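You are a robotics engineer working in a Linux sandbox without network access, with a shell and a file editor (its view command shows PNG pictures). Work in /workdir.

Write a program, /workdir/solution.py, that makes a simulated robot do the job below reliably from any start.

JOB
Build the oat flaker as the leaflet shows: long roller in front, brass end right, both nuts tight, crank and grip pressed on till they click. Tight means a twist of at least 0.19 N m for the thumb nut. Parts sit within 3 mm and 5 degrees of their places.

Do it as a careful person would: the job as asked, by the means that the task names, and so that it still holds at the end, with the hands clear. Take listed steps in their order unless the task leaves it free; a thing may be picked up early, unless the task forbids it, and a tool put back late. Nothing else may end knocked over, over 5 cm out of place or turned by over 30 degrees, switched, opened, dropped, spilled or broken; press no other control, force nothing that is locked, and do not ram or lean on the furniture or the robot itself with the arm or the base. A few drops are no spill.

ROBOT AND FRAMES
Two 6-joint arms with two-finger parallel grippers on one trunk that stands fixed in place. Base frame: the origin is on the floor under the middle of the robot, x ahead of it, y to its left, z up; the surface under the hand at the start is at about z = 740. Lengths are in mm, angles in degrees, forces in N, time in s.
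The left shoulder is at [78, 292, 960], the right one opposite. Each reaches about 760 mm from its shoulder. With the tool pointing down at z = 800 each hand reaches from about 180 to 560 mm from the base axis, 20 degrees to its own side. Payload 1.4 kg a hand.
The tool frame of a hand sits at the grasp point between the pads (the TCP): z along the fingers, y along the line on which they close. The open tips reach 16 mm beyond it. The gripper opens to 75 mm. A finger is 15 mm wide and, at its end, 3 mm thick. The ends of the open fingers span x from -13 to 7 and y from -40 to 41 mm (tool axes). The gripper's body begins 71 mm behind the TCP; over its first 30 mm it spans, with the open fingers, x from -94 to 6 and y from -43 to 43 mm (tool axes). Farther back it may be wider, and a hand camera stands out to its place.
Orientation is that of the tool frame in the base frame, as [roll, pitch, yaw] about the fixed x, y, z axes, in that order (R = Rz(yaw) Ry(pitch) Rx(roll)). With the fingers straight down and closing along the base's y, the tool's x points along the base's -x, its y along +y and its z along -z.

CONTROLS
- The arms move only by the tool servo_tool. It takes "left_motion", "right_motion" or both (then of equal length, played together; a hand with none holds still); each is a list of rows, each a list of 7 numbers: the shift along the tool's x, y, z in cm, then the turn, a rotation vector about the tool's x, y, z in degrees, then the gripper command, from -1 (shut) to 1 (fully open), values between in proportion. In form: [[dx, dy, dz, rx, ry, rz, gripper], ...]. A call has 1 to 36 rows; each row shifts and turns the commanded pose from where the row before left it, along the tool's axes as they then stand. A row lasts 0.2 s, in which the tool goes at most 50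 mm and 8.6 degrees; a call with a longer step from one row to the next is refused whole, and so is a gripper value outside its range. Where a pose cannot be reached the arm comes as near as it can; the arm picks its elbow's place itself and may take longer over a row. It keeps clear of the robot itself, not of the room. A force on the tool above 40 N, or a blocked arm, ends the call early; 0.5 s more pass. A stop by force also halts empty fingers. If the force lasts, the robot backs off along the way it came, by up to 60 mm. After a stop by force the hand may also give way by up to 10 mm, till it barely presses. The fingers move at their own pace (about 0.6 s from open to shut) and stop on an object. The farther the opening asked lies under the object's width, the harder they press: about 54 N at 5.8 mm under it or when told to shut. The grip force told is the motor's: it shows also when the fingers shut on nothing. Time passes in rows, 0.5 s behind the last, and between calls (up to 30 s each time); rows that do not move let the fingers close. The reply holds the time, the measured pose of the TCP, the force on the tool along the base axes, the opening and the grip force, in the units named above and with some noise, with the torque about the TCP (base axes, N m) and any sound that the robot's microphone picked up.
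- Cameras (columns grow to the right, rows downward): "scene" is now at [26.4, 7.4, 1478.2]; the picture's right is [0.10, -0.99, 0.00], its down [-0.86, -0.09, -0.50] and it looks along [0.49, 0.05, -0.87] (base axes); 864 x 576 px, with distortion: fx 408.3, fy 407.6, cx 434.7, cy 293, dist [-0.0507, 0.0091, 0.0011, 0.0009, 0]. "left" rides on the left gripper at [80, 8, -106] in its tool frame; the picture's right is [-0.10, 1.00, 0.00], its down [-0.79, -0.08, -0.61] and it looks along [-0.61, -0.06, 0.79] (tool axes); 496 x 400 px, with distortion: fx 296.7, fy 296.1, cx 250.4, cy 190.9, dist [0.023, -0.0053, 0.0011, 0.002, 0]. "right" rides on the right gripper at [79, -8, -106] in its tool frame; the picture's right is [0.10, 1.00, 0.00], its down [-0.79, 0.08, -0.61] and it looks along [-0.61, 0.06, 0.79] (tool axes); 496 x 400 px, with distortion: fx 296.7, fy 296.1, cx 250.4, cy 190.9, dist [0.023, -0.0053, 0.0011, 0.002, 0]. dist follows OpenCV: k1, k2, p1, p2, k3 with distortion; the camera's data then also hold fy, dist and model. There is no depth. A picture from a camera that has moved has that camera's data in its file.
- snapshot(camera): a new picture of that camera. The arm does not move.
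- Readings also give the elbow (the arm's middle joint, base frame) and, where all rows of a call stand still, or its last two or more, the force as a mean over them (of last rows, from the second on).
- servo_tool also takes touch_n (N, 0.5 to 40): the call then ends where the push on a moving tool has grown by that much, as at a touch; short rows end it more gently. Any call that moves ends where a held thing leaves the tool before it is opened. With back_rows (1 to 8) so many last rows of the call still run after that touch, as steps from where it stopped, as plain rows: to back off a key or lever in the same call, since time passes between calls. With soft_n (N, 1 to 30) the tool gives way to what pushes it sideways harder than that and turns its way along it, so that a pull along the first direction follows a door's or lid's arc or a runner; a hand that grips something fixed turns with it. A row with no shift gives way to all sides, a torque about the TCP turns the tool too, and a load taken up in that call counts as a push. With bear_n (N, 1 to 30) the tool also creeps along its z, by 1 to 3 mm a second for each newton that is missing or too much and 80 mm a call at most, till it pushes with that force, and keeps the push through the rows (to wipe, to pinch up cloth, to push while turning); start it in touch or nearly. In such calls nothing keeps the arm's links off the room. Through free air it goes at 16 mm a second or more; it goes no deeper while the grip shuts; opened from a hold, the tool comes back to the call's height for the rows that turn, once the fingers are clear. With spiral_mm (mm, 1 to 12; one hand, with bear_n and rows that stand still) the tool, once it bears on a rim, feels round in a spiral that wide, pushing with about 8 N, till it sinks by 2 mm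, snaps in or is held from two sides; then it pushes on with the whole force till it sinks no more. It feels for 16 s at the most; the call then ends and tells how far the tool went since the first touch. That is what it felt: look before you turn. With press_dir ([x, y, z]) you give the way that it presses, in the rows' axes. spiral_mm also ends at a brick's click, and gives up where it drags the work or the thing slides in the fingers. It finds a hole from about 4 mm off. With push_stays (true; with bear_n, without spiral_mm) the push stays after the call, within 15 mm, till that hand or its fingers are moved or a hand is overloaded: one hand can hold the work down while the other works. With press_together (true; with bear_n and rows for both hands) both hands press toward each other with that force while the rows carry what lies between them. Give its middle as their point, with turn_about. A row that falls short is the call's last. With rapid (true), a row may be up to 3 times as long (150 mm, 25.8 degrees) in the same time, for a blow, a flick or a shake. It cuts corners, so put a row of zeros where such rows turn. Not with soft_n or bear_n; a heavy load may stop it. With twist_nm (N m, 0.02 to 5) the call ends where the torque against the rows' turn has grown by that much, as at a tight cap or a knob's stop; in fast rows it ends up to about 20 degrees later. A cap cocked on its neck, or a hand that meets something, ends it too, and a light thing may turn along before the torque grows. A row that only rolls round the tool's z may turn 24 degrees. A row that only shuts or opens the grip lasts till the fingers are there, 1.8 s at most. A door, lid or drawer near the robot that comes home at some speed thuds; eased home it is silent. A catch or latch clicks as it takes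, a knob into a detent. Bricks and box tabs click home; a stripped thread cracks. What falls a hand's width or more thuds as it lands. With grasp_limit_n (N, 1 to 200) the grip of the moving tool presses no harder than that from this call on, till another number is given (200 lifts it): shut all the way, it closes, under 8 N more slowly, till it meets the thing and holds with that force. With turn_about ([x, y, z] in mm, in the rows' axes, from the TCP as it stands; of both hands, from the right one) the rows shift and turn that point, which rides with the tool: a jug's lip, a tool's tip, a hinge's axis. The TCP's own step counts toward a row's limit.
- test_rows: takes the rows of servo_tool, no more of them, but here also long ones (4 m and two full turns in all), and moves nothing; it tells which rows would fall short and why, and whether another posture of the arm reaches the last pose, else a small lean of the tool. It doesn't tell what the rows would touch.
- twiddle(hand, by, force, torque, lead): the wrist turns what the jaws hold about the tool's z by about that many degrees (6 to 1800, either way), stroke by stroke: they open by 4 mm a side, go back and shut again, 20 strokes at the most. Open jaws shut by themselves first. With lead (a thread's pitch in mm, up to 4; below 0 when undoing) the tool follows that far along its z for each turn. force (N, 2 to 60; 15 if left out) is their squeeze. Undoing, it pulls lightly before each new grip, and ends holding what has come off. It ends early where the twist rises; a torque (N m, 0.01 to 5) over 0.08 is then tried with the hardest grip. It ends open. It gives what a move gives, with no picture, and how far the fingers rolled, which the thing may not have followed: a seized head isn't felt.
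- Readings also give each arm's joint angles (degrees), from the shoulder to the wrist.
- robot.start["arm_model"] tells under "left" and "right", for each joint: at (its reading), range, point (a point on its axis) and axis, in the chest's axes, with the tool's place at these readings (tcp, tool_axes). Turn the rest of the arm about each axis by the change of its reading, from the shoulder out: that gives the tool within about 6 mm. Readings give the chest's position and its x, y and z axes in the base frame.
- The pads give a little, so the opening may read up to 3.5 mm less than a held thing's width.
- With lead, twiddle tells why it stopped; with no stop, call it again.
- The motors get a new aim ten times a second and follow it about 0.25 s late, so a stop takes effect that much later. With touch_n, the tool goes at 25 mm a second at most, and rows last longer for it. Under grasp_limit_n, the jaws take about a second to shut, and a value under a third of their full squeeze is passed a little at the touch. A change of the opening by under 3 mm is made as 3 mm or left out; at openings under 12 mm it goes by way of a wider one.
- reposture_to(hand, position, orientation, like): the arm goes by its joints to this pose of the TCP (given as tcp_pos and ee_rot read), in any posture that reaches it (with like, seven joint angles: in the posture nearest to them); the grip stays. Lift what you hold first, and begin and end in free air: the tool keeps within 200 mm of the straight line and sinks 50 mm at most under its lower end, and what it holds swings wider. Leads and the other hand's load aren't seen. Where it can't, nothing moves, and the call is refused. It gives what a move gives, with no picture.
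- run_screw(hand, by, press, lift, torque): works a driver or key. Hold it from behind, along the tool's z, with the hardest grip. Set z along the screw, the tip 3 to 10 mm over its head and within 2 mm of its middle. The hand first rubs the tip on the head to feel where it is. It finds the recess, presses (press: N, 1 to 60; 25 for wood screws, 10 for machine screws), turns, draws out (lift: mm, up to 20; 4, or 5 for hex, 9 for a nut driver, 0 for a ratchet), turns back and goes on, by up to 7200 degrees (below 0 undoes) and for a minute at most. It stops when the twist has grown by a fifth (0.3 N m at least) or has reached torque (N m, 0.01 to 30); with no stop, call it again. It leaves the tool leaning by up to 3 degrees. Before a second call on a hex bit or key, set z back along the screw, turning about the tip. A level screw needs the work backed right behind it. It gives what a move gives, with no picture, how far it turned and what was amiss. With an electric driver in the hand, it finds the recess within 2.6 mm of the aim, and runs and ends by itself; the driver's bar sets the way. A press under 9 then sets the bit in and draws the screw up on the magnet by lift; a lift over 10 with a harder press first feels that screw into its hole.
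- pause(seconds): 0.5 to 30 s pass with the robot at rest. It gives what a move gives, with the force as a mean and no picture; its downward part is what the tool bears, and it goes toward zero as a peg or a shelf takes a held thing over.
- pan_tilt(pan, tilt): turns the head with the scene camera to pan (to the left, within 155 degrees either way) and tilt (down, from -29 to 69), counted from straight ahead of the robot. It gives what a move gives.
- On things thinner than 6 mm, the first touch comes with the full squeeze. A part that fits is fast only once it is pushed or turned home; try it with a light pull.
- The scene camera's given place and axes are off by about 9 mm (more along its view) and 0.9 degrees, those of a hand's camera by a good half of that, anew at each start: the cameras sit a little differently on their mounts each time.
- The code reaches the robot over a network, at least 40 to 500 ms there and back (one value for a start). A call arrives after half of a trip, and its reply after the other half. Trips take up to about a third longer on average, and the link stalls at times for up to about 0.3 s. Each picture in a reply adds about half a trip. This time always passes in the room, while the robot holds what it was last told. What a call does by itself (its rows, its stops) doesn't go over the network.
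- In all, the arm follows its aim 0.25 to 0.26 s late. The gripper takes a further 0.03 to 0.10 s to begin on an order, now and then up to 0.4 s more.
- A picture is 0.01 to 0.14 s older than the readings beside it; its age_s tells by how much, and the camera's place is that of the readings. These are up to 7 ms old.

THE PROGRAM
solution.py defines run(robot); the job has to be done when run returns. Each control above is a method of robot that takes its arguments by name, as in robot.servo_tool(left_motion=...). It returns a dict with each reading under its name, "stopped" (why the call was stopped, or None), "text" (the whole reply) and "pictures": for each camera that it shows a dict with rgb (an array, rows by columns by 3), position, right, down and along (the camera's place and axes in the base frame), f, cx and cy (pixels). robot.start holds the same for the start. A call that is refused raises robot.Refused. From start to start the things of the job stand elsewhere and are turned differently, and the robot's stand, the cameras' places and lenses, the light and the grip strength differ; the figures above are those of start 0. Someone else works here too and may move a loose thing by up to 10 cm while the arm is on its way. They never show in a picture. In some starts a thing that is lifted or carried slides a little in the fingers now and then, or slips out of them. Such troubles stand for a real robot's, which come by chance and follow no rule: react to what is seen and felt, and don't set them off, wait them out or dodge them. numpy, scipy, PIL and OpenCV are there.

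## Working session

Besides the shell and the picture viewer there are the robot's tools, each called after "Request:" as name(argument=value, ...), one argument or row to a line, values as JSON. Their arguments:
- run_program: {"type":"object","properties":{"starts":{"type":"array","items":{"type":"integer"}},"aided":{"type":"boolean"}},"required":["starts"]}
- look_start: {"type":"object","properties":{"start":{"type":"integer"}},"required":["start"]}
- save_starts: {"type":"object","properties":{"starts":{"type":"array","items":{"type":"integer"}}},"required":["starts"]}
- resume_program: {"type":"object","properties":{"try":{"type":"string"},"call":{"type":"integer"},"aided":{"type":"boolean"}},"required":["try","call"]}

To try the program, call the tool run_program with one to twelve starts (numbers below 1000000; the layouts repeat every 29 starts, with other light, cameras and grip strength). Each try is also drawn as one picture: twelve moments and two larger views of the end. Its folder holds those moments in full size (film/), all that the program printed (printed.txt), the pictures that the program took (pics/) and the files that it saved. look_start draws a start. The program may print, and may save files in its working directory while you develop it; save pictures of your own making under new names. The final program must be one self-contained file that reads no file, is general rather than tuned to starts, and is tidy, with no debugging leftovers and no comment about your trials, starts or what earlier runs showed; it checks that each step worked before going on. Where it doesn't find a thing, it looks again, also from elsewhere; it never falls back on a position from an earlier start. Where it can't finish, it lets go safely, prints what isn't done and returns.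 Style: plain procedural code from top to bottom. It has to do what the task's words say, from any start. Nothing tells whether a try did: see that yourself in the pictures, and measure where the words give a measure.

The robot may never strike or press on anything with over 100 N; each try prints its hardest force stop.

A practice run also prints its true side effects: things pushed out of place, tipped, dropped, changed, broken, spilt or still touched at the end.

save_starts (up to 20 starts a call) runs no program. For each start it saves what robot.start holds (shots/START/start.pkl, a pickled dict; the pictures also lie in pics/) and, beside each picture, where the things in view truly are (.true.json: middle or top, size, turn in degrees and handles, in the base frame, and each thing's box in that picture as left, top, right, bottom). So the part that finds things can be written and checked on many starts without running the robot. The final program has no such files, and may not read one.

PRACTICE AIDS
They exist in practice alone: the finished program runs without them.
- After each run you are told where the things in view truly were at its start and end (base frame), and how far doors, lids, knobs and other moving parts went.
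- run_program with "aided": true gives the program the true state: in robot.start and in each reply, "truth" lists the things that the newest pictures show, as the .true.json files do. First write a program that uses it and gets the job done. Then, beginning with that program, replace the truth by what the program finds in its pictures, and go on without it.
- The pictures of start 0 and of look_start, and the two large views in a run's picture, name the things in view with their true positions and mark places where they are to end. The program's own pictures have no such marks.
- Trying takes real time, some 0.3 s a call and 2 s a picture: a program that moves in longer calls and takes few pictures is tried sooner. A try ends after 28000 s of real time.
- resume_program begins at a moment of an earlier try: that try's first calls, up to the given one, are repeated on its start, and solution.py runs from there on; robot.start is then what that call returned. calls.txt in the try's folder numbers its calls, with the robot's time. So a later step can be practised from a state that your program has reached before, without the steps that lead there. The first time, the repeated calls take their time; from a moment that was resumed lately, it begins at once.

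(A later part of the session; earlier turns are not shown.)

```bash
cd /workdir; cat dev/fake.py dev/fake2.py dev/all.sh dev/lg.sh dev/trace.txt dev/seq.py dev/seat.py; ls runs | tail -20; diff -rq src /tmp/src_ctx7
```

```text
# offline dry run of the planning: kinematic robot, no pictures.  fake.py layouts...
exec(open('/workdir/dev/base.py').read())
import traceback
sys.path.insert(0,'/workdir/dev'); from lay import layout
KIND={'flaker base':'base','flaker cheek':'cheek','bearing keeper':'keeper','bronze bearing':'bearing','short roller':'short','long roller':'long','flaker deck':'deck','flaker hopper':'hopper','flaker hopper lid':'lid','flake box':'box','thumb nut':'nut'}
OUT=[]
def setup(s):
    arms.clear(); things.clear(); belief.update(cov=np.zeros((0,0)),white={},phantoms=[],reserved=[],clicks=0)
    f='/workdir/dev/states/%d.pkl'%s
    for h in HANDS:
        arms[h]=dict(error=ARM_USUAL.copy(),block=new_block(ARM_SPREAD),reading=PARKED[h],aim=PARKED[h],opening=75.,width=75.,holds=None,span=0.,busy=False,exit=None,trail=np.zeros(6),force=np.zeros(3)); note_reading(h,PARKED[h])
    add_thing('scene',None)
    for kind,count in STOCK.items():
        for k in range(count): add_thing(kind if count==1 else '%s %d'%(kind,k+1),kind)
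    def place(kind,T):
        n=[n for n in missing() if things[n]['kind']==kind]
        if n: lay(n[0],T,.5,.5); things[n[0]]['found']=True
    if os.path.exists(f):
        for n,t in pickle.load(open(f,'rb'))['things'].items():
            if t['found']: place(t['kind'],t['local'])
    else:
        for x in layout(s):
            k=KIND.get(x['name'])
            if k:
                T=turn(2,x['yaw']+(90 if k in('long','short') else 0))@PARTS[k]['rests'][0]; c=apply(T,PARTS[k]['mid']); place(k,shift(x['centre'][0]-c[0],x['centre'][1]-c[1],TABLE)@T)
        m=(middle_of('short')+apply(where('long'),(0,0,0)))/2; place('rack',shift(m[0],m[1],TABLE)@turn(2,heading(where('short')[:3,0])))
        b=where('base')[:3,3]; place('leaflet',shift(b[0]+180,b[1],TABLE)@turn(2,-90))
        rng=np.random.default_rng(s)
        for n in missing():
            k=things[n]['kind']
            if k:
                for _ in range(999):
                    T=shift(rng.uniform(320,480),rng.uniform(-350,100),TABLE)@turn(2,rng.uniform(0,360))@PARTS[k]['rests'][rng.integers(PARTS[k]['usual']) if k=='grip' else 0]
                    if all(clearance(PARTS[k],T,o,U,30)>=30 for o,U in known_shapes(n)): place(k,T); break
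    note_bench()
def play(robot,paths,**kw):
    for h,p in paths.items():
        T=p[-1].copy(); u,_,v=np.linalg.svd(T[:3,:3]); T[:3,:3]=u@v; arms[h]['aim']=T; note_reading(h,T); arms[h]['width']=max(arms[h]['opening'],arms[h]['span'],5.7)
    return dict(text='',stopped=None)
look=lambda *a:None
track_loose=track_held=inspect=lambda *a:True
confirm=check_place=lambda *a:None
def refresh(robot):
    for h in HANDS: park(robot,h)
def check_seated(robot,fit,seat,*a): put(fit['name'],fit['host'],seat,spread(.3,.3)); things[fit['name']]['placed']=True
settle=lambda robot,hand,goal,*a,**k: glide(robot,hand,goal)
def insert(robot,fit,gates,*a):
    travel(robot,fit['hand'],tool_over(fit,gates[0]+22)); glide(robot,fit['hand'],tool_over(fit,0)); T=where(fit['hand'])
    OUT.append('%s%d'%(fit['hand'][0],np.degrees(np.arccos(min(1,-T[2,2])))))
_take,_aside,_slide,_so=take,move_aside,plan_slide,set_opening
W={}
def take(robot,name,hold,out):
    W[hold['hand']]=grasps_of(PARTS[things[name]['kind']])['width'][hold['g']]; _take(robot,name,hold,out); W.clear()
def set_opening(robot,hand,o):
    _so(robot,hand,o)
    if o==0 and hand in W: arms[hand]['width']=W[hand]
_sd=set_down
def set_down(robot,name,hold): OUT.append('~'+name[:4]+'%d'%grasps_of(PARTS[things[name]['kind']])['fault'][hold['g']]); _sd(robot,name,hold)
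def plan_slide(path,*a):
    g,c=_slide(path,*a); OUT.append('S%d/%d(%s)'%(c,len(path),','.join("%d@%d"%(x["height"],np.degrees(np.arccos(-x["axes"][2,2]))) for x in g))); return g,c
if os.path.exists('/workdir/dev/fake2.py'): exec(open('/workdir/dev/fake2.py').read())
def keep(f): pickle.dump(dict(arms=arms,things=things,belief=belief),open(f,'wb'))
def back(s,k):
    S=pickle.load(open('/tmp/fk/%d_%d.pkl'%(s,k),'rb')); arms.clear(); things.clear(); arms.update(S['arms']); things.update(S['things']); belief.update(S['belief'])
os.makedirs('/tmp/fk',exist_ok=True)
if __name__=='__main__':
  for s in map(int,sys.argv[1:]):
    setup(s); OUT.clear(); t0=time.time(); worst=0; first=int(os.environ.get('F',0))
    if first:
        if not os.path.exists('/tmp/fk/%d_%d.pkl'%(s,first)): continue
        back(s,first)
    for k,(label,step,*d) in list(enumerate(STEPS))[first:int(os.environ.get('N',99))]:
        t1=time.time(); keep('/tmp/fk/%d_%d.pkl'%(s,k))
        try: refresh(None); step(None,*d); worst=max(worst,time.time()-t1)
        except Mishap as e: OUT.append('\n   FAIL %d %s: %s'%(k,label,e)); keep('/tmp/fk/%d_99.pkl'%s); break
    print(s,'%.0fs/%.0f'%(time.time()-t0,worst),' '.join(OUT),flush=True)
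log=lambda *a:None
track=lambda *a:True
find_bore=lambda robot:None
def find_swing(robot):
    look_at(robot, "right", apply(where("base"), (105, -5, 75)), 240, 35); put('crank','long',shift(86),spread(.3,.3))
def _note(fit): T=where(fit['hand']); OUT.append('%s%d'%(fit['hand'][0],np.degrees(np.arccos(min(1,-T[2,2])))))
def enter(robot,fit,gate): glide(robot,fit['hand'],tool_over(fit,gate-3)); _note(fit)
line_up=lambda robot,fit,h: _note(fit)
def lead(robot,fit,heights,*a): glide(robot,fit['hand'],tool_over(fit,heights[-1]))
def twiddle(robot,hand,**k):
    n=[n for n,t in things.items() if t['kind']=='nut' and t['parent']=='base' and not t['placed']][0]; things[n]['local'][2,3]=137.9; arms[hand]['opening']=32; return dict(text='twist')
cd /workdir; export OMP_NUM_THREADS=1 OPENBLAS_NUM_THREADS=1
python3 dev/fake.py $(seq 0 2 28) > /tmp/a.txt 2>&1 & python3 dev/fake.py $(seq 1 2 28) > /tmp/b.txt 2>&1; wait; cat /tmp/a.txt /tmp/b.txt
# lg.sh RUN FROM TO [extra filter] : compact log between calls
awk -v a=$2 -v b=$3 '$1+0>=a && $1+0<=b' /workdir/runs/$1/log.txt | grep -v "confirm\|common_grasp\|stopover\|track .*True\|check_place\|hunt\|refresh\|recover\|set_opening\|travel\|enter  ->\|slide_home\|insert\|fetch\|let_go\|check_seated\|  enter <${4:+\\|$4}" | sed 's/<[a-z]* *[0-9]*>//; s/  */ /g; s/\[ /[/g; s/ -> / /' | cut -c1-${W:-150}
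look_at slide_base recover put_away enter slide_home press_home slip_on find_swing start_box clear reach_for
tie_in plan_slide lead
# seq.py RUNGLOB kind maxheight : compact insertion histories
import sys,glob,re
for f in sorted(glob.glob('/workdir/runs/%s/log.txt'%sys.argv[1])):
    out=None
    for l in open(f):
        if 'STEP' in l:
            step=l.split('STEP')[1].split(); 
        m=re.search(r'(\d+) +\d+ +(lead|inspect) <%s.*?>(.*)->.*off \[(.*?)\] rot \[(.*?)\] F \[(.*?)\]'%sys.argv[2],l)
        if m:
            o=list(map(float,m[4].split())); r=list(map(float,m[5].split()))
            if max(map(abs,o))<float(sys.argv[3]):
                if out is None: out='%s s%s c%s:'%(f.split('/')[-2][9:],step[0],m[1])
                a=m[3].split()
                out+=' %s(%.1f %.1f %.1f|%.1f %.1f %.1f)'%('L'+a[1] if m[2]=='lead' else 'see',*o,*r)
        if ('MISHAP' in l or 'DONE' in l) and out: print(out,'OK' if 'DONE' in l else 'XX '+l.split('MISHAP')[1][-22:].strip()); out=None
# seat.py RUNGLOB : quality of height hypotheses in the pictures of check_seated
src=open('/workdir/dev/ov.py').read(); exec(src[:src.index("if __name__")])
import re
for d in sorted(glob.glob('/workdir/runs/'+sys.argv[1])):
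    run=os.path.basename(d); R={r['call']:r for r in records(d+'/looks.pkl')}; row=[]
    for l in open(d+'/log.txt'):
        m=re.match(r'\s*(\d+)\s+\d+\s+check_seated <(.*?)>',l)
        if not m or '->' in l: continue
        r=R.get(int(m[1])+1); n=m[2]
        if r is None or n not in r['things']: continue
        v=picture_of(run,r); h=r['rides']; k,T,_=r['things'][n]
        cov=[(s,inv(r['mount'])@U) for s,U in own_shades(h,r['width'][h])]+[(PARTS[kk],U) for nn,(kk,U,p) in r['things'].items() if nn!=n and apply(U,PARTS[kk]['mid'])[2]>-PARTS[kk]['radius']]
        up=r['things']['base'][1][:3,2]
        q=[match_shape(v,PARTS[k],shift(*up*z)@T,np.diag(spread(.6,.7)**2),cov)['quality'] for z in (0,3,6,12)]
        row.append('%s %s'%(k[:3],'/'.join('%d'%(100*x) for x in q)))
    print(run[4:],' | '.join(row))
013_start4
013_start5
013_start6
013_start7
013_start8
013_start9
014_start0
015_start0
016_start0
017_start0
018_start0
019_start0
020_start0
020_start1
020_start12
020_start20
020_start22
020_start23
020_start6
020_start9
Files src/c_parts.py and /tmp/src_ctx7/c_parts.py differ
Files src/h_plan.py and /tmp/src_ctx7/h_plan.py differ
Files src/i_look.py and /tmp/src_ctx7/i_look.py differ
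Files src/j_handle.py and /tmp/src_ctx7/j_handle.py differ
Files src/k_base.py and /tmp/src_ctx7/k_base.py differ
```

```bash
cd /workdir; grep -n "NUT\|twiddle\|TRAIL" runs/020_start12/log.txt | cut -c1-600 | head -30; grep -h "MISHAP" runs/020_start*/log.txt | cut -c11-140 | sed 's/^ *//' | sort | uniq -c | sort -rn
```

```text
928: 540  1361 CALL twiddle {'hand': 'left', 'by': 360, 'force': 15, 'torque': 0.3, 'lead': 1.5} | fingers rolled: 3.0 strokes: 3 stopped: the arm has no room for the strokes
931: 541  1361 NUT [  0.4  -0.9   5.7  -0.2   0.4 -45. ] tool [-4.  -0.4  1.5  0.8 -0.2 15.1] 23.9
      6 MISHAP a pose was out of reach
      5 MISHAP the fingers missed the nut 2
      5 MISHAP the fingers missed the nut 1
      5 MISHAP the cheek 1 jammed
      4 MISHAP the cheek 2 jammed
      3 MISHAP the place of the nut 2 cannot be reached
      3 MISHAP the deck does not sit in its place
      3 MISHAP the bearing 4 cannot be reached
      2 MISHAP the lid was not where it had been seen
      2 MISHAP the lid does not sit in its place
      2 MISHAP the keeper 1 cannot be reached
      2 MISHAP the hopper would not go in
      2 MISHAP the fingers missed the hopper
      2 MISHAP the fingers missed the grip
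      2 MISHAP the fingers missed the crank
      2 MISHAP the crank was not where it had been seen
      2 MISHAP the crank is not on its shaft
      2 MISHAP the crank cannot be reached
      2 MISHAP the bearing 1 jammed
      2 MISHAP stopped in row 5 (left hand): the held thing left the tool; the commanded pose is now the measured one
      2 MISHAP stopped in row 4 (left hand): the force on the tool passed its limit at 44 N (the readings are from after the stop); the c
      2 MISHAP stopped in row 3 (left hand): the held thing left the tool; the commanded pose is now the measured one
      1 MISHAP the short was not where it had been seen
      1 MISHAP the hopper was not where it had been seen
      1 MISHAP the hopper does not sit in its place
      1 MISHAP the crank cannot be held as needed
      1 MISHAP the cheek 2 does not sit in its place
      1 MISHAP the bearing 4 would not go in
      1 MISHAP the bearing 4 was not where it had been seen
      1 MISHAP the bearing 3 jammed
      1 MISHAP the bearing 2 jammed
      1 MISHAP stopped in row 9 (left hand): the held thing left the tool; the commanded pose is now the measured one
      1 MISHAP stopped in row 7 (left hand): the held thing left the tool; the commanded pose is now the measured one
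      1 MISHAP stopped in row 7 (left hand): the force on the tool passed its limit at 42 N (the readings are from after the stop); the c
      1 MISHAP stopped in row 4 (left hand): the force on the tool passed its limit at 47 N (the readings are from after the stop); the c
      1 MISHAP stopped in row 4 (left hand): the force on the tool passed its limit at 43 N (the readings are from after the stop); the c
      1 MISHAP stopped in row 3 (left hand): the force on the tool passed its limit at 44 N (the readings are from after the stop); the c
      1 MISHAP stopped in row 3 (left hand): the force on the tool passed its limit at 43 N (the readings are from after the stop); the c
      1 MISHAP stopped in row 1 (right hand): the held thing left the tool; the commanded pose is now the measured one
```

```bash
cd /workdir; python3 dev/seq.py '020_*' cheek 16 | cut -c1-900; echo; python3 dev/seq.py '020_*' bearing 40 | cut -c1-700
```

```text
0 s1 c113: L2.0(-1.4 -0.8 5.1|-0.9 0.3 -0.2) L2.0(-0.7 -1.1 4.9|-0.9 0.2 -0.3) L4.5(-1.0 -1.3 4.6|-1.0 0.0 -0.1) see(-0.2 -0.2 5.3|-0.4 0.1 -0.0) L6.5(1.0 -1.0 4.5|-0.6 -0.0 -0.5) see(-0.2 -0.4 5.3|-0.5 0.1 -0.2) L8.5(-1.3 -1.5 4.2|-0.8 0.2 0.0) L10.5(-0.9 -2.0 4.1|-1.0 0.3 -0.1) XX the cheek 2 jammed
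0 s1 c153: L2.0(-0.3 -1.5 14.6|-1.1 0.2 -0.2) L2.0(-1.0 -0.6 5.7|-0.5 0.1 -0.2) L4.5(-0.2 -1.6 0.4|-1.1 0.1 -0.0) OK
0 s2 c182: L2.0(0.7 -0.6 5.4|-0.8 -0.3 -0.4) L4.5(-0.2 -0.7 4.9|-0.8 -0.4 -0.2) see(-0.1 -1.0 5.4|-0.6 -0.2 -0.3) L6.5(-0.3 -1.6 4.7|-0.7 -0.2 -0.4) see(-0.4 -1.1 5.4|-0.5 -0.1 -0.0) L8.5(-0.6 -2.2 4.5|-1.0 -0.0 -0.2) L10.5(-1.0 -2.4 3.9|-1.0 -0.0 -0.4) XX the cheek 1 jammed
0 s2 c222: L2.0(-0.7 -0.0 6.1|-0.6 0.1 -0.1) L4.5(-0.8 -1.2 0.4|-1.0 -0.0 0.1) OK
1 s1 c129: L2.0(-1.0 -1.1 6.4|-1.1 -0.1 -0.1) L4.5(-0.7 -1.7 6.3|-1.2 -0.0 0.1) L6.5(0.2 -2.6 5.9|-1.2 0.0 -0.4) see(-0.2 -1.5 5.5|-0.9 0.1 -0.2) L8.5(-0.6 -2.1 4.9|-1.0 0.1 -0.2) L10.5(-0.7 -2.3 4.9|-1.1 0.1 -0.3) XX the cheek 1 jammed
1 s1 c165: L2.0(-0.8 -1.3 13.4|-0.9 0.2 -0.1) L2.0(0.5 -1.3 1.4|-0.7 0.1 -0.2) L0.(-0.6 -0.7 1.1|-0.7 0.1 -0.1) OK
1 s2 c198: L2.0(1.5 -1.2 5.3|-1.0 0.2 -0.3) L2.0(0.7 1.1 3.5|-0.3 0.3 -0.5) L4.5(0.3 0.7 3.1|-0.7 0.6 -0.4) see(0.6 4.1 0.0|2.5 0.2 -0.7) OK
12 s1 c164: L2.0(-1.4 -0.2 6.0|-0.6 0.2 -0.1) L4.5(-0.6 -0.6 5.7|-0.2 0.1 -0.2) see(-0.4 -0.5 5.8|-0.5 -0.1 0.1) L6.5(-1.4 -0.6 4.9|-0.6 -0.0 0.0) see(-0.3 -0.4 5.5|-0.5 -0.1 -0.1) L8.5(-1.7 -0.1 4.7|-0.0 0.2 -0.2) L10.5(-2.0 -0.9 4.5|-0.4 0.2 -0.3) XX the cheek 1 jammed
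12 s1 c209: L2.0(-0.4 -0.2 0.5|-0.8 0.4 -0.1) OK
12 s2 c241: L2.0(-1.4 -1.3 7.5|-1.1 0.4 -0.3) L2.0(-0.5 -0.7 6.6|-1.0 0.5 -0.3) L4.5(-0.9 -1.7 1.3|-1.5 0.6 -0.1) L0.(-0.6 -1.1 1.2|-1.1 0.4 -0.1) OK
20 s1 c149: L2.0(-1.2 -0.2 6.5|-0.6 0.1 0.0) L4.5(-1.4 -1.5 0.9|-1.0 -0.0 -0.1) OK
20 s2 c182: L2.0(-0.3 -0.8 15.0|-0.8 0.3 -0.3) L2.0(-0.4 -0.3 6.8|-0.5 0.5 -0.5) L4.5(-0.4 -0.5 5.8|-0.7 0.6 -0.5) see(0.6 -0.9 5.5|-0.8 0.6 -0.9) L6.5(0.6 -1.2 4.7|-0.8 0.2 -0.5) see(0.8 -1.0 6.5|-0.8 0.3 -0.8) L8.5(0.4 -1.6 4.7|-1.0 0.3 -0.5) L10.5(0.8 -2.1 4.1|-1.2 0.3 -0.6) XX the cheek 1 jammed
20 s2 c221: L2.0(-1.1 -1.6 6.8|-1.4 0.5 -0.4) L2.0(-1.3 -0.7 0.2|-1.1 0.3 -0.3) OK
22 s1 c154: L2.0(-1.5 0.2 4.7|-1.4 0.6 -0.3) L2.0(-1.3 2.4 4.3|-0.5 0.6 -0.4) L4.5(-1.9 1.7 3.4|-0.6 0.6 0.3) see(-0.2 0.1 3.5|-1.5 0.4 0.2) L6.5(-1.3 0.6 2.7|-0.8 0.6 0.0) see(-0.4 -0.2 3.5|-1.4 0.5 0.0) L8.5(-1.3 0.1 1.9|-0.8 0.5 -0.0) XX not sit in its place
22 s1 c191: L2.0(-1.7 -0.6 12.1|-0.3 0.2 0.2) L2.0(-1.7 -0.2 6.4|0.0 0.2 -0.3) L4.5(-1.7 -0.1 5.5|0.3 0.2 -0.1) see(-0.0 1.1 5.4|0.8 0.2 -0.0) L6.5(-0.4 -0.4 -0.3|-0.2 -0.2 0.1) OK
22 s2 c231: L2.0(-1.2 -0.3 13.2|-0.8 0.6 -0.4) L2.0(-1.2 0.9 8.1|-0.2 0.7 -0.5) L4.5(-1.6 0.5 7.6|-0.4 0.7 -0.3) L6.5(-1.8 -0.5 6.9|-0.5 0.5 -0.4) see(0.2 0.2 6.7|2.3 -0.0 -0.5) L8.5(-1.3 -3.4 5.9|-1.2 0.3 -0.1) L10.5(-1.1 -3.9 5.2|-1.2 0.3 -0.3) XX the cheek 1 jammed
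22 s2 c269: L2.0(-0.6 -1.0 14.3|-1.2 0.2 -0.5) L2.0(-0.7 -0.4 6.8|-0.8 0.6 -0.6) L4.5(-1.0 -0.6 6.8|-0.7 0.8 -0.1) L6.5(-1.1 -1.1 0.8|-1.1 0.6 0.1) OK
23 s1 c131: L2.0(-1.2 -0.1 13.7|-0.5 0.2 0.4) L2.0(-1.5 0.2 1.0|-0.6 0.2 0.1) OK
23 s2 c159: L2.0(-1.4 -0.8 11.7|-1.0 0.3 -0.3) L2.0(-1.5 0.0 6.1|-0.6 0.7 -0.4) L4.5(-1.6 -0.6 5.7|-0.8 0.8 -0.4) see(-0.5 -1.3 5.3|-0.5 0.6 -0.9) L6.5(-0.9 -1.7 4.3|-1.0 0.4 -0.5) see(0.1 -1.5 4.6|-0.3 0.2 -0.4) L8.5(-0.8 -2.3 3.8|-0.9 0.4 -0.3) L10.5(-0.8 -2.8 3.2|-1.1 0.5 -0.4) XX the cheek 2 jammed
23 s2 c200: L2.0(-1.0 -0.8 9.6|-1.1 0.3 -0.7) L2.0(-0.4 -0.1 7.3|-0.6 0.2 -0.7) L4.5(-0.7 -0.0 7.0|-0.6 0.3 -0.4) L6.5(-0.6 -0.4 6.6|-0.8 0.3 -0.4) see(-0.3 -0.2 6.9|0.0 0.3 -0.8) L8.5(-0.4 -1.7 5.7|-0.8 0.3 -0.6) L10.5(-0.3 -2.4 5.2|-1.1 0.3 -0.5) XX the cheek 2 jammed
23 s2 c240: L2.0(-0.0 0.0 5.7|-0.4 0.2 -0.4) L4.5(-0.6 -0.7 5.3|-0.8 0.5 -0.2) see(-0.6 -1.0 5.7|-0.3 0.7 -0.3) L6.5(-0.9 -2.1 4.0|-1.1 0.5 -0.2) see(-0.1 -1.3 5.3|-0.2 0.2 -0.1) L8.5(-0.6 -2.3 4.8|-1.0 0.4 -0.2) L10.5(-0.7 -2.9 4.3|-1.4 0.5 -0.4) XX the cheek 2 jammed
6 s1 c128: L2.0(-1.4 -1.7 15.7|-1.2 0.3 0.1) L2.0(-1.5 -1.3 0.9|-1.3 0.2 -0.1) OK
6 s2 c161: L2.0(-1.5 -0.9 5.2|-1.0 0.4 0.1) L4.5(-1.7 -1.3 4.7|-1.1 0.4 -0.1) see(-0.3 -1.8 5.4|-1.0 0.4 -0.4) L6.5(-0.1 -2.5 4.2|-1.2 0.2 -0.2) see(0.2 -1.9 5.5|-0.9 0.1 -0.2) L8.5(-0.0 -2.7 3.5|-1.2 0.3 -0.1) L2.0(-0.2 -1.6 4.7|-1.0 0.2 -0.1) L4.5(-1.1 -1.9 -0.2|-1.1 0.4 -0.0) OK

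0 s3 c243: see(0.0 -0.9 34.3|-0.0 -0.1 -0.1) L0(0.4 1.1 27.5|0.3 -0.3 0.1) L2.0(0.8 0.8 -0.4|0.2 -0.2 0.0) OK
0 s4 c267: see(0.9 0.4 31.2|-0.2 -0.0 -0.0) L0(-0.0 -0.3 25.8|-0.0 0.1 0.1) L2.0(0.1 -0.2 -0.3|-0.0 -0.1 -0.1) OK
0 s5 c288: see(0.5 -0.1 34.3|0.1 -0.3 -0.1) L0(0.9 0.5 26.6|0.3 -0.2 -0.1) L2.0(-0.1 0.4 0.5|0.3 0.0 -0.2) OK
0 s6 c313: see(-0.9 -0.4 33.2|0.0 -0.0 0.3) L0(0.6 1.0 26.5|0.3 -0.1 -0.1) L2.0(-0.1 1.5 18.2|1.1 -0.3 -0.3) L4.5(0.3 1.2 17.7|0.5 0.2 -0.3) L6.5(0.5 1.2 17.2|0.6 0.3 -0.3) see(0.3 1.6 18.2|0.3 0.2 -0.3) L8.5(1.2 0.1 13.7|0.2 0.6 -0.4) L2.0(1.1 0.4 9.5|1.0 -0.1 -0.4) L4.5(-0.4 0.6 3.0|0.4 0.7 -0.4) L0.(-0.1 1.0 2.9|0.4 0.4 -0.2) L4.5(-0.1 0.7 0.2|0.5 0.3 -0.2) OK
1 s3 c224: see(0.3 -0.4 33.3|-0.1 0.1 0.0) L0(0.2 0.8 28.2|0.2 0.0 0.1) L3.5(0.2 -0.5 20.3|-0.6 0.5 0.3) L2.0(0.2 0.5 0.8|0.2 0.0 0.2) OK
1 s4 c248: see(0.4 -0.0 29.6|1.7 -0.1 0.3) see(0.3 0.3 32.2|0.1 0.1 0.0) L0(1.2 0.1 28.2|0.2 -0.3 0.1) L3.5(0.3 -0.2 18.4|-0.4 0.1 0.2) L2.0(1.0 1.1 5.2|0.3 -0.3 0.0) L4.5(0.7 0.5 4.7|0.2 -0.4 0.0) see(0.3 0.4 5.0|0.3 -0.2 -0.2) L6.5(0.3 0.0 4.3|-0.0 -0.0 0.3) see(-0.1 0.7 5.2|0.1 0.2 0.4) L8.5(0.6 -0.1 4.2|-0.3 0.0 -0.2) L10.5(-1.1 0.3 3.8|-0.3 0.0 0.1) XX the bearing 2 jammed
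1 s4 c285: see(-0.7 -0.5 33.9|-0.1 0.4 -0.1) L0(-0.3 0.3 26.0|0.2 0.2 0.2) L2.0(-0.9 0.9 4.2|0.3 0.3 0.0) L4.5(-1.0 0.7 3.9|0.0 0.0 -0.0) see(-0.6 1.2 4.9|-0.0 -0.1 -0.1) L6.5(0.1 -0.2 4.0|0.1 -0.1 -0.1) see(-0.5 0.4 4.8|0.2 -0.2 -0.1) L8.5(-0.2 -1.2 3.4|-0.0 -0.1 0.1) L10.5(-0.3 -1.5 3.3|-0.1 -0.1 0.2) XX the bearing 1 jammed
1 s4 c322: see(0.3 0.6 32.2|0.1 0.0 0.1) L0(0.6 0.1 28.3|0.1 0.0 0.1) L3.5(0.2 -0.7 19.3|-0.5 -0.1 -0.0) L2.0(0.5 0.4 4.9|0.4 0.2 -0.1) L4.5(-0.2 -0.2 4.2|0.1 -0.1 0.1) see(-0.1 0.5 4.8|-0.1 -0.2 -0.0) L6.5(0.9 -0.3 3.4|0.0 -0.1 0.1) see(0.2 1.1 4.5|0.3 0.1 0.2) L8.5(0.4 -0.3 3.1|-0.1 -0.2 0.1) L10.5(0.8 -0.1 2.6|-0.0 -0.1 0.1) XX the bearing 1 jammed
12 s3 c263: see(0.8 -0.5 32.5|-0.4 0.3 -0.0) L0(-0.8 0.8 27.1|0.3 -0.0 0.1) L2.0(0.5 0.0 0.4|0.2 -0.0 -0.1) OK
12 s4 c285: see(-2.0 0.5 33.0|-0.4 -0.1 0.4) see(-0.2 -0.9 33.3|-0.3 0.2 -0.2) L0(0.7 0.6 29.2|0.4 -0.3 -0.1) L3.5(-0.7 -0.0 19.2|-0.3 0.7 0.0) L2.0(0.6 0.1 -0.3|0.1 0.1 0.0) OK
12 s5 c310: see(0.1 -0.9 33.4|0.0 -0.1 0.2) L0(1.1 1.6 29.1|0.5 0.1 -0.0) L3.5(-1.2 0.1 22.8|-0.0 0.3 0.2) L2.0(-0.5 0.8 -0.4|0.1 0.1 0.2) OK
12 s6 c335: see(-0.5 -0.5 34.4|-0.3 -0.0 0.2) L0(-0.4 0.0 27.0|0.1 0.1 -0.1) L2.0(-0.1 0.1 0.0|-0.2 0.1 -0.1) OK
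20 s3 c244: see(0.7 0.9 33.1|0.1 -0.1 -0.0) see(0.5 1.2 35.7|-0.2 0.0 -0.1) see(-1.5 -0.5 33.1|-0.1 -0.1 0.2) see(0.1 2.7 35.7|0.4 -0.1 0.1) L0(0.4 -2.1 27.8|0.3 -0.0 -0.2) L3.5(-0.4 -1.3 27.8|0.3 -0.1 -0.2) L3.5(-0.3 -2.3 27.8|-0.1 -0.0 0.0) L0(0.8 -3.5 32.8|-0.4 0.1 -0.2) see(0.4 -3.5 33.7|-0.1 0.1 -0.2) see(-0.3 1.6 35.4|0.0 -0.1 0.2) see(-0.3 0.0 31.6|0.0 -0.0 -0.2) L0(-0.0 0.5 29.3|0.2 -0.1 0.1) L3.5(-0.5 0.2 21.4|-0.2 0.3 0.2) L2.0(-0.1 0.5 -1.3|0.4 -0.0 0.3) OK
20 s4 c285: see(1.2 -2.5 31.3|-0.3 -0.3 0.0) see(-1.2 0.8 35.8|0.4 0.4 0.2) see(0.4 0.1 32.9|-0.0 0.0 0.0) L0(-0.1 -0.6 26.4|0.2 -0.0 -0.1) L2.0(0.4 -0.3 2.3|0.4 -0.0 -0.1) L4.5(-0.9 -0.6 0.4|0.3 -0.1 0.0) see(0.2 0.1 0.8|0.6 -0.0 -0.1) OK
20 s5 c315: see(-0.9 0.0 34.1|-0.0 -0.2 0.2) L0(-0.5 1.2 28.1|0.2 -0.1 0.2) L3.5(-1.6 0.1 21.3|-0.2 -0.1 0.3) L2.0(-1.3 0.1 0.0|0.1 -0.2 0.4) OK
20 s6 c338: see(1.6 -0.1 37.1|0.2 -0.1 0.1) see(0.2 -1.5 30.3|0.1 -0.0 -0.3) see(0.9 0.3 37.8|0.3 -0.2 0.1) L0(0.1 0.6 26.2|0.4 -0.2 0.0) L2.0(-0.5 1.2 -0.3|0.2 -0.1 -0.1) OK
22 s3 c293: see(0.1 -0.8 34.7|0.1 0.1 -0.1) L0(1.9 1.5 29.4|0.6 -0.5 0.1) L3.5(-0.9 0.5 21.6|-0.0 0.3 0.3) L2.0(1.1 0.8 -0.8|0.1 0.1 0.2) OK
22 s4 c318: see(-0.7 -0.7 35.7|-0.1 0.1 0.0) L0(0.2 0.5 23.5|0.0 -0.0 -0.0) L2.0(1.0 0.8 -0.5|-0.0 0.0 0.1) OK
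22 s5 c353: see(1.6 -0.9 34.0|-1.0 -0.1 -0.2) see(1.7 -1.5 33.8|-0.3 -0.2 -0.3) see(0.2 -0.4 34.7|-0.3 0.1 -0.1) L0(0.5 0.9 28.1|0.2 -0.0 -0.1) L3.5(-1.5 0.0 21.5|-0.3 0.5 0.2) L2.0(-1.2 0.3 0.3|-0.2 0.3 -0.1) OK
22 s6 c405: see(-1.2 -0.3 32.5|0.0 -0.1 -0.1) see(1.5 -1.5 33.2|0.1 0.0 -0.2) see(0.3 -1.7 34.6|-0.1 0.2 -0.2) see(0.7 0.7 33.3|-0.0 0.3 -0.3) L0(0.3 1.1 28.9|0.4 -0.6 -0.0) L3.5(-0.6 -0.3 28.7|0.1 -0.0 0.0) L3.5(-1.2 -0.6 28.7|-0.1 0.2 0.1) L0(0.6 -0.1 36.6|-0.1 -0.0 0.1) see(-0.8 -1.9 34.1|0.0 -0.1 -0.1) see(-0.9 -1.6 33.4|0.1 0.1 0.1) see(1.1 0.1 34.3|0.2 0.1 -0.2) see(-0.4 -1.4 31.9|-0.1 0.2 0.1) L0(2.3 0.1 28.9|0.3 -0.3 -0.0) L3.5(-0.7 -1.7 28.4|-0.1 0.4 0.0) L3.5(-0.9 -0.7 28.3|-0.2 0.3 0.0) L0(0.3 0.1 36.3|0.1 0.1 0.1) see(1.0 -0.5 34.6|0.2 -0.3 0.2) see(1.2 -1.0 33.9|-0.0 0.1 -0.1) see(-0.3 -0.9 32.9|0.0 -0.1 -0.3) L0(1.1 -0.3 28.9|0.1 -0.1 -0.2) L3.5(-0.0 -1.5 28.5|-0.0 0.0 -0.3) L3
6 s3 c190: see(0.7 0.9 34.4|0.1 -0.0 0.0) see(0.4 0.3 33.7|-0.1 0.0 0.0) L0(0.7 0.9 27.3|0.2 -0.1 -0.1) L2.0(0.1 1.0 -0.9|0.1 0.1 -0.0) OK
6 s4 c215: see(-1.3 -0.7 35.5|-0.4 0.2 0.0) see(-0.1 -0.6 32.0|-0.3 -0.0 -0.3) L0(-0.7 1.7 30.1|0.4 0.4 0.0) L3.5(0.9 -0.3 18.6|-0.6 -0.2 -0.2) L2.0(1.1 -0.1 -0.5|0.0 -0.0 -0.1) OK
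6 s5 c241: see(0.1 -0.3 33.8|-0.4 0.3 0.2) L0(0.9 3.5 29.9|1.0 -0.4 0.2) L3.5(1.0 1.3 29.0|0.3 -0.1 0.1) L3.5(0.6 0.9 28.9|0.3 -0.1 0.1) L0(0.7 1.6 35.6|0.2 -0.1 0.1) see(1.4 -0.7 33.9|-0.0 0.0 -0.0) see(0.1 0.7 35.2|0.3 0.0 0.2) L0(1.5 2.4 29.8|0.7 -0.5 0.1) L3.5(0.9 0.6 29.0|0.3 0.0 -0.1) L3.5(0.2 0.9 28.8|0.3 0.0 -0.0) L0(-1.4 -1.2 33.2|-0.2 0.2 -0.0) see(-0.1 -0.8 33.3|-0.0 0.1 -0.0) L0(1.2 3.1 29.9|0.6 -0.3 0.2) L3.5(0.8 0.2 29.0|0.2 0.0 -0.1) L3.5(0.3 1.9 29.1|0.3 0.1 0.2) L0(0.1 -0.6 36.2|0.3 0.1 0.1) see(0.5 -0.7 33.7|-0.1 0.1 0.3) L0(1.7 2.2 29.7|0.5 -0.4 0.0) L3.5(0.7 0.8 29.0|0.3 -0.1 -0.0) L3.5(1.1 0.7 29.0|0.2 -0.0 -0.0) L0(0.1 0.3 35.5|0.2 -0.0 0.1) see(-0.4 -0.2 34.0|-0.0 0.2 
6 s5 c302: see(0.2 -0.2 33.9|-0.2 -0.0 0.1) L0(-1.0 1.2 26.3|0.1 0.1 0.3) L2.0(-0.9 0.5 -0.2|-0.0 -0.0 0.1) OK
6 s6 c324: see(0.4 0.4 33.9|0.1 -0.0 -0.1) L0(0.6 1.0 28.6|0.2 -0.1 -0.1) L3.5(-0.4 1.8 20.9|-0.1 0.4 0.1) L2.0(-0.1 2.3 17.8|0.9 -0.4 0.1) L4.5(-0.3 3.0 18.2|0.6 0.3 -0.1) L6.5(-0.2 2.2 17.9|0.8 0.4 -0.3) see(0.1 2.7 18.9|0.7 0.4 -0.3) L8.5(-0.5 2.6 17.1|0.6 0.4 -0.0) L10.5(-0.4 2.4 16.2|0.7 0.5 -0.1) XX the bearing 3 jammed
6 s6 c358: see(-0.4 -0.7 32.9|-0.1 0.3 -0.4) L0(-0.1 0.8 27.2|0.4 -0.2 0.0) L2.0(-0.4 -0.0 -0.4|-0.1 0.0 -0.2) OK
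```

```bash
cd /workdir; python3 dev/seq.py '020_*' short 45 | cut -c1-700; python3 dev/seq.py '020_*' long 45 | cut -c1-700; python3 dev/seq.py '020_*' keeper 45 | cut -c1-700;  python3 dev/seq.py '020_*' deck 45 | cut -c1-700
```

```text
0 s7 c345: see(0.4 -1.7 42.4|-0.1 0.0 -0.0) see(0.6 0.0 38.7|-0.0 0.1 -0.2) L0(-1.1 0.1 31.7|0.0 0.1 0.1) L2.0(-1.8 0.1 15.2|-0.5 0.1 0.1) L2.0(-1.6 0.3 -0.2|-0.2 -0.0 0.0) OK
12 s7 c359: see(-0.0 -0.4 39.4|0.3 0.1 0.0) L0(0.4 -0.1 33.3|0.2 0.0 -0.1) L2.0(0.2 -0.8 17.3|-0.2 -0.1 -0.0) L2.0(-2.0 -0.3 0.3|-0.2 0.3 0.1) OK
20 s7 c365: see(-0.2 -0.7 40.3|-0.1 -0.3 -0.3) L0(-0.1 -0.8 33.6|0.2 -0.1 0.1) L3.5(-2.3 -7.2 21.8|-1.8 0.6 -0.1) L2.0(-1.6 -0.4 0.1|-0.3 0.0 0.0) OK
6 s7 c381: see(0.4 -0.3 40.3|0.0 0.2 -0.0) L0(-0.4 -0.4 32.0|-0.1 0.1 0.0) L2.0(-0.6 -0.4 17.4|0.0 -0.3 -0.1) L2.0(-2.5 -0.3 0.4|-0.1 0.2 0.2) OK
0 s8 c371: see(-0.7 -1.7 39.9|-0.2 0.1 -0.0) see(0.2 -1.6 38.4|-0.3 0.1 -0.1) see(1.1 -0.7 40.1|0.0 -0.2 0.1) see(1.1 -0.9 39.8|0.1 -0.2 -0.0) L0(0.6 0.4 32.2|0.1 -0.0 -0.2) L2.0(-0.2 0.5 17.0|-0.5 0.0 0.1) L2.0(-0.6 1.7 0.4|-0.2 0.5 0.0) OK
12 s8 c383: see(-0.1 1.2 40.8|0.2 0.2 0.1) see(1.8 -1.3 40.1|0.1 -0.2 0.5) see(0.4 -1.0 39.9|0.1 0.2 0.3) L0(-0.0 0.2 32.8|0.2 -0.0 0.0) L2.0(0.6 -0.1 19.6|-0.3 -0.6 -0.2) L2.0(-0.9 -0.1 1.2|-0.1 -0.5 0.2) OK
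20 s8 c388: see(-1.5 -0.5 39.8|-0.1 -0.2 -0.1) see(-0.1 -0.7 38.6|-0.4 -0.0 -0.3) L0(1.1 -0.1 32.9|-0.1 -0.1 0.0) L2.0(-0.2 -0.0 17.5|-0.4 -0.4 0.0) L2.0(-0.3 -0.3 -0.2|-0.1 0.3 -0.1) OK
6 s8 c404: see(0.2 0.2 39.3|0.0 0.3 0.1) L0(-0.0 0.5 32.1|0.0 -0.0 0.1) L2.0(0.3 0.0 17.7|-0.4 -0.4 -0.1) L2.0(-1.5 0.7 0.6|-0.0 0.4 0.2) OK
0 s9 c402: see(-0.4 -0.4 36.3|0.1 0.2 -0.0) L0(-0.3 0.4 30.6|0.1 0.1 0.1) L3.5(-0.4 -1.0 23.2|-0.6 0.4 -0.1) L2.0(-0.1 1.0 19.7|0.7 0.1 -0.3) L4.5(-1.3 -0.2 10.5|-0.4 0.4 0.2) L2.0(-0.6 0.4 0.1|0.2 0.2 -0.2) OK
0 s10 c446: see(0.4 -0.2 33.7|0.1 0.3 -0.1) L0(0.9 1.5 30.8|0.2 -0.4 -0.1) L3.5(0.7 -1.7 21.2|-0.9 0.2 0.1) L2.0(-0.9 0.1 8.4|-0.4 0.2 -0.2) L2.0(-0.4 0.1 0.1|-0.1 -0.0 -0.0) OK
12 s9 c411: see(1.0 0.1 35.7|0.2 0.0 -0.1) L0(1.3 1.5 30.9|0.3 -0.1 -0.1) L3.5(0.1 0.4 23.6|-0.1 0.3 -0.0) L2.0(-0.6 1.1 7.5|0.0 0.1 0.1) L2.0(0.2 0.8 -0.2|0.2 -0.2 -0.1) OK
20 s9 c415: see(0.9 0.3 36.1|0.3 -0.1 0.1) L0(1.8 2.2 31.1|0.7 -0.2 -0.1) L3.5(-0.3 0.5 22.0|-0.6 0.0 0.3) L2.0(-0.1 0.9 8.6|-0.1 0.2 0.4) L2.0(1.1 1.4 1.9|0.4 -0.1 0.2) L0.(0.2 2.0 2.2|0.4 -0.1 0.2) L4.5(-1.1 1.6 1.1|0.3 0.5 -0.1) see(-0.1 1.1 2.3|0.3 0.4 -0.2) OK
20 s10 c459: see(-0.6 -1.2 32.8|-0.2 -0.1 -0.1) see(1.4 1.1 39.1|0.3 -0.5 0.0) see(0.3 0.3 35.3|0.1 -0.1 0.4) L0(0.2 -0.0 28.4|0.4 -0.1 0.2) L2.0(-0.8 0.2 6.4|0.1 0.3 -0.1) L2.0(-1.1 0.5 0.4|0.2 0.1 -0.1) OK
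6 s9 c428: see(0.6 -0.6 36.3|-0.1 -0.1 -0.1) L0(-0.1 0.2 27.9|0.0 -0.1 -0.2) L2.0(-0.3 -0.2 8.5|-0.2 0.1 0.1) L2.0(-0.5 -0.1 -0.2|-0.2 0.0 -0.1) OK
6 s10 c451: see(0.7 -1.4 36.4|0.0 -0.3 -0.2) see(0.9 -0.9 36.1|-0.5 -0.2 -0.2) see(-1.2 -0.0 35.7|-0.1 0.1 0.1) see(0.4 -0.9 35.8|0.0 -0.0 -0.1) L0(1.2 0.3 29.9|0.2 -0.2 -0.0) L3.5(0.7 -1.1 21.7|-0.6 0.2 0.3) L2.0(-0.4 0.4 7.9|-0.3 0.2 0.2) L2.0(0.8 -0.5 -0.1|-0.2 -0.1 0.1) OK
0 s11 c485: see(-0.4 -2.2 21.2|-0.2 -0.2 0.2) see(0.6 0.1 24.7|0.0 -0.0 0.0) L0(0.9 0.3 18.2|0.1 0.0 -0.0) L3.5(0.1 -1.3 8.5|-0.9 -0.7 -0.0) L2.0(0.5 0.6 0.2|-0.3 -0.1 0.0) OK
12 s11 c454: see(-0.9 0.2 22.3|0.1 -0.0 -0.2) L0(-0.8 1.0 19.8|0.1 0.1 0.0) L3.5(0.9 -0.6 7.4|-0.7 -0.8 -0.0) L2.0(-0.2 0.4 0.5|-0.4 0.0 0.0) XX not sit in its place
12 s11 c479: see(-2.3 -3.4 21.3|-0.5 0.6 0.1) see(0.3 0.6 24.7|0.1 -0.0 -0.0) L0(0.4 0.4 18.8|0.3 -0.1 -0.0) L3.5(-1.2 0.5 13.0|-0.0 0.2 0.3) L2.0(-1.6 0.8 8.1|0.8 -0.0 -0.1) L4.5(-2.5 0.9 0.3|0.2 0.1 0.1) XX not sit in its place
12 s11 c506: see(-0.2 1.0 23.9|0.1 -0.2 -0.3) L0(1.4 0.1 19.4|0.3 -0.4 -0.0) L3.5(-0.6 0.5 13.0|0.2 0.3 0.1) L2.0(-0.1 0.9 0.6|0.5 -0.1 0.2) XX not sit in its place
20 s11 c488: see(0.2 -0.2 25.3|-0.1 0.1 0.1) L0(-1.5 0.9 18.7|0.1 0.4 0.1) L3.5(0.7 -0.6 9.0|-0.6 -0.3 0.2) L2.0(-0.5 0.8 0.2|-0.2 0.1 0.3) OK
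6 s11 c479: see(5.9 -3.9 43.4|0.9 -0.7 0.3) see(0.5 -0.4 23.0|0.2 0.1 -0.0) L0(0.2 0.2 17.4|0.1 0.2 0.0) L2.0(0.6 1.1 -0.1|-0.2 -0.1 0.1) OK
```

```bash
cd /workdir; grep -n "STEP 14" runs/020_start*/log.txt | cut -c1-80; grep -n "click\|thud" runs/020_start*/log.txt | cut -c1-220 | head -20; for s in 12 20 6 0; do echo "--- $s"; grep -E "PRESS|HEIGHT|SWING|RELAXED|AFTER|LIKE|lead <crank|inspect <crank" runs/020_start$s/log.txt | cut -c1-170 | head -34; done
```

```text
runs/020_start12/log.txt:1036: 598  1516 ==== STEP 14 crank
runs/020_start12/log.txt:1161: 678  1674 ==== STEP 14 crank
runs/020_start12/log.txt:1197: 698  1720 ==== STEP 14 crank
runs/020_start20/log.txt:1014: 601  1414 ==== STEP 14 crank
runs/020_start20/log.txt:1139: 686  1607 ==== STEP 14 crank
runs/020_start20/log.txt:1160: 696  1632 ==== STEP 14 crank
runs/020_start6/log.txt:971: 571  1528 ==== STEP 14 crank
runs/020_start6/log.txt:1099: 655  1748 ==== STEP 14 crank
runs/020_start6/log.txt:1291: 750  1961 ==== STEP 14 crank
runs/020_start0/log.txt:1124: 647  1488    CALL servo_tool {} | left joints allow a turn about the tool's z of: [120.0, -130.0] heard: thud, thud, thud
runs/020_start12/log.txt:943: 546  1378    CALL servo_tool {} | left joints allow a turn about the tool's z of: [10.0, -230.0] heard: thud, thud, thud
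runs/020_start12/log.txt:1287: 747  1832  CALL servo_tool {} | right hand out of reach, approached as far as the arm can: row 4 (row 4: the arm would meet the robot's body; short by 4.0 mm and 0.0 degrees) right joints a
runs/020_start20/log.txt:1334: 794  1851  CALL servo_tool {} | right joints allow a turn about the tool's z of: [140.0, -100.0] heard: thud, thud stops so far: 3, the hardest at 47 N
runs/020_start6/log.txt:878: 521  1391    CALL servo_tool {} | left joints allow a turn about the tool's z of: [30.0, -210.0] heard: thud, thud, thud
runs/020_start6/log.txt:2473:1331  3308  CALL servo_tool {} | left joints allow a turn about the tool's z of: [110.0, -130.0] heard: thud, thud, thud stops so far: 5, the hardest at 46 N
runs/020_start6/log.txt:2689:1443  3574  CALL servo_tool {} | right joints allow a turn about the tool's z of: [100.0, -130.0] heard: thud stops so far: 5, the hardest at 46 N
--- 12
 727  1783  LIKE [ 0.  0.  0. 90.  0.  0.] tool [ 6.   3.4 -7.2]
--- 20
 648  1517  LIKE [ 0.  0.  0. 90.  0.  0.] tool [-0.1  2.6 -9.7]
 650  1521  inspect <crank> -> True off [35.5  0.7  3.6] rot [-0.1 -0.4 -0.2] F [-2. -1. -0.] 
 653  1528   inspect <crank> -> True off [17.2 -0.6 -0.3] rot [0.  0.1 0.4] F [ 0.  0. -0.] 
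 654  1531   lead <crank> 15..7 0 0 -> {..} off [10.5 -0.8  1.6] rot [ 0.1 -0.3  0.1] F [-1. -2. -1.] 
 655  1536   lead <crank> 10*20 3.5 0.4 -> {..} off [-0.1 -0.6  1.1] rot [0.4 1.8 0.3] F [-4. -4. -1.] 
 656  1540  lead <crank> -0..0 2 0.5 -> {..} off [-1.6 -0.7  0.5] rot [0.  0.3 0.1] F [-3. -2.  1.] 
 657  1543  lead <crank> -2..0 4 0.5 -> {..} off [-2.3 -1.1  1.3] rot [0.  0.3 0.1] F [-2. -5. -1.] 
 658  1547  lead <crank> -2..0 6 0.5 -> {..} off [-3.3 -0.7  1.4] rot [-0.2  0.3  0.1] F [-4. -9. -2.] 
 660  1548  inspect <crank> -> True off [-0.2 -0.4  1.1] rot [-0.1 -0.   0.1] F [ 6.  3. -1.] 
 664  1556  SWING 0.7007868733144407 [ 86.4 -18.2 100.8   1.5   1.   -0.1]
 664  1556  PRESS POSE [-9.4 -0.1 -3.4] [ 11.2  43.7 106.4   1.6 -67.4  90.2] [ 6.  -0.4 -1.1 -2.5 -1.7  1.1]
 669  1573  HEIGHT 0.45174642784394337 F0 [ 1.4 -0.3 -2.6]
 671  1576  PRESS 3 [-0.3  0.1  1.1] [-0.   0.2 -0.2] [ 3.1 -0.7  0.4] 0
 672  1577  PRESS 6 [-0.9 -0.6  1.1] [ 0.   0.3 -0.2] [ 4.5 -0.7 -0.4] 0
 673  1579  PRESS 9 [-1.7 -0.   1.8] [-0.1  0.3 -0.1] [ 8.2 -1.   0.7] 0
 674  1580  PRESS 12 [-2.6 -0.5  2.1] [ 0.1  0.5 -0.3] [11.8  0.7  0.3] 0
 675  1582  PRESS 15 [-3.7 -1.9  2.1] [ 0.4  0.6 -0.3] [12.3 -1.3 -0.3] 0
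 676  1583  PRESS 18 [-4.5 -0.8  3. ] [ 0.   0.6 -0.2] [18.4  0.5  0.1] 0
 677  1585  PRESS 21 [-5.1 -0.9  3.4] [-0.1  0.7 -0. ] [19.3 -0.2 -1. ] 0
 678  1586  PRESS 24 [-20.2 -13.    8.3] [ 1.8  3.5 -1.6] [13.3 -3.2  1.3] 0
 679  1588  PRESS 27 [-39.5 -22.9  10.4] [ 3.2  5.4 -1.4] [15.  -3.2 -0.1] 0
 680  1589  RELAXED [-37.5 -22.9   9.8]
 682  1593  AFTER [ 85.9 -18.1 100.4   1.4   1.4   0.5] long [ -0.6 -18.3 100.1   0.    0.3   0.4]
    try: (AFTER or _run)(robot)
--- 6
 615  1644  LIKE [ 0.  0.  0. 90.  0.  0.] tool [-0.   2.6 -9.7]
 617  1649  inspect <crank> -> True off [36.4 -1.5  2.1] rot [0.1 0.2 0.4] F [ 1. -1. -1.] 
 620  1657   inspect <crank> -> True off [13.7 -0.6  0.2] rot [-0.   0.2  0.1] F [-2. -2. -1.] 
 621  1661   lead <crank> 15..7 0 0 -> {..} off [ 9.8 -0.5  0.4] rot [-0.2 -0.1  0.2] F [ 1. -0. -0.] 
 622  1666   lead <crank> 10*20 3.5 0.4 -> {..} off [-0.1 -0.7  0.6] rot [0.3 1.7 0.1] F [0. 0. 0.] 
 623  1669  lead <crank> -0..0 2 0.5 -> {..} off [-1.6 -1.1  0.8] rot [0.  0.1 0.2] F [7. 3. 1.] 
 624  1673  lead <crank> -2..0 4 0.5 -> {..} off [-2.5 -1.5  1. ] rot [-0.1  0.3 -0. ] F [ 3. -2.  1.] 
 625  1677  lead <crank> -3..0 6 0.5 -> {..} off [-3.3 -1.5  1.3] rot [0.2 0.4 0.2] F [ 4. -3. -0.] 
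 627  1678  inspect <crank> -> True off [ 1.   0.1 -0. ] rot [ 0.3 -0.2  0.1] F [4. 2. 1.] 
 631  1687  SWING 0.7279291725172105 [ 85.7 -18.2  99.5   0.8   0.7  -0.4]
 631  1687  PRESS POSE [-9.5  2.6 -1.6] [ 16.5  47.3 119.  -58.8 -57.1  72.6] [ 6.  -0.6 -1.5 -2.3 -1.9  1.1]
 637  1708  HEIGHT 1.4394387928667953 F0 [-0.7 -0.6 -0.3]
 639  1711  PRESS 3 [ 1.2 -0.2  0.8] [-0.2  0.2 -0. ] [ 3.4 -0.8  0.6] 0
 640  1713  PRESS 6 [ 0.6 -0.6  1. ] [-0.3  0.3 -0.1] [ 5.8 -0.1 -0.2] 0
 641  1714  PRESS 9 [-0.1 -1.2  1.2] [-0.3  0.4 -0.1] [ 9.2 -1.1  0.3] 0
 642  1716  PRESS 12 [-0.6 -1.6  1.3] [-0.3  0.5 -0.2] [10.8  0.2 -0.4] 0
 643  1718  PRESS 15 [-1.1 -2.4  1.5] [-0.5  0.6 -0.1] [14.9 -1.2  1.8] 0
 644  1720  PRESS 18 [-2.7 -2.9  1.7] [-0.6  0.6 -0.2] [18.3 -0.4  0.9] 0
 645  1721  PRESS 21 [-3.2 -3.3  2.1] [-0.6  0.7 -0.3] [20.7 -1.9 -0.3] 0
 646  1723  PRESS 24 [ -9.5 -10.8   3.2] [-1.   2.7 -0.4] [18.9  1.  -3.4] 0
 647  1725  PRESS 27 [-28.3 -25.2   3.5] [-1.1  6.  -0.7] [16.5 -3.7  0.3] 0
 648  1727  PRESS 30 [-55.9 -41.2   3.7] [-1.3  9.5 -0.5] [12.2 -4.  -1.3] 0
 649  1728  RELAXED [-54.  -42.    1.6]
 651  1733  AFTER [ 86.  -18.5 100.2   1.3   0.4   1. ] long [ -1.5 -18.  100.1  -0.    0.3   0.1]
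    try: (AFTER or _run)(robot)
--- 0
    try: (AFTER or _run)(robot)
```

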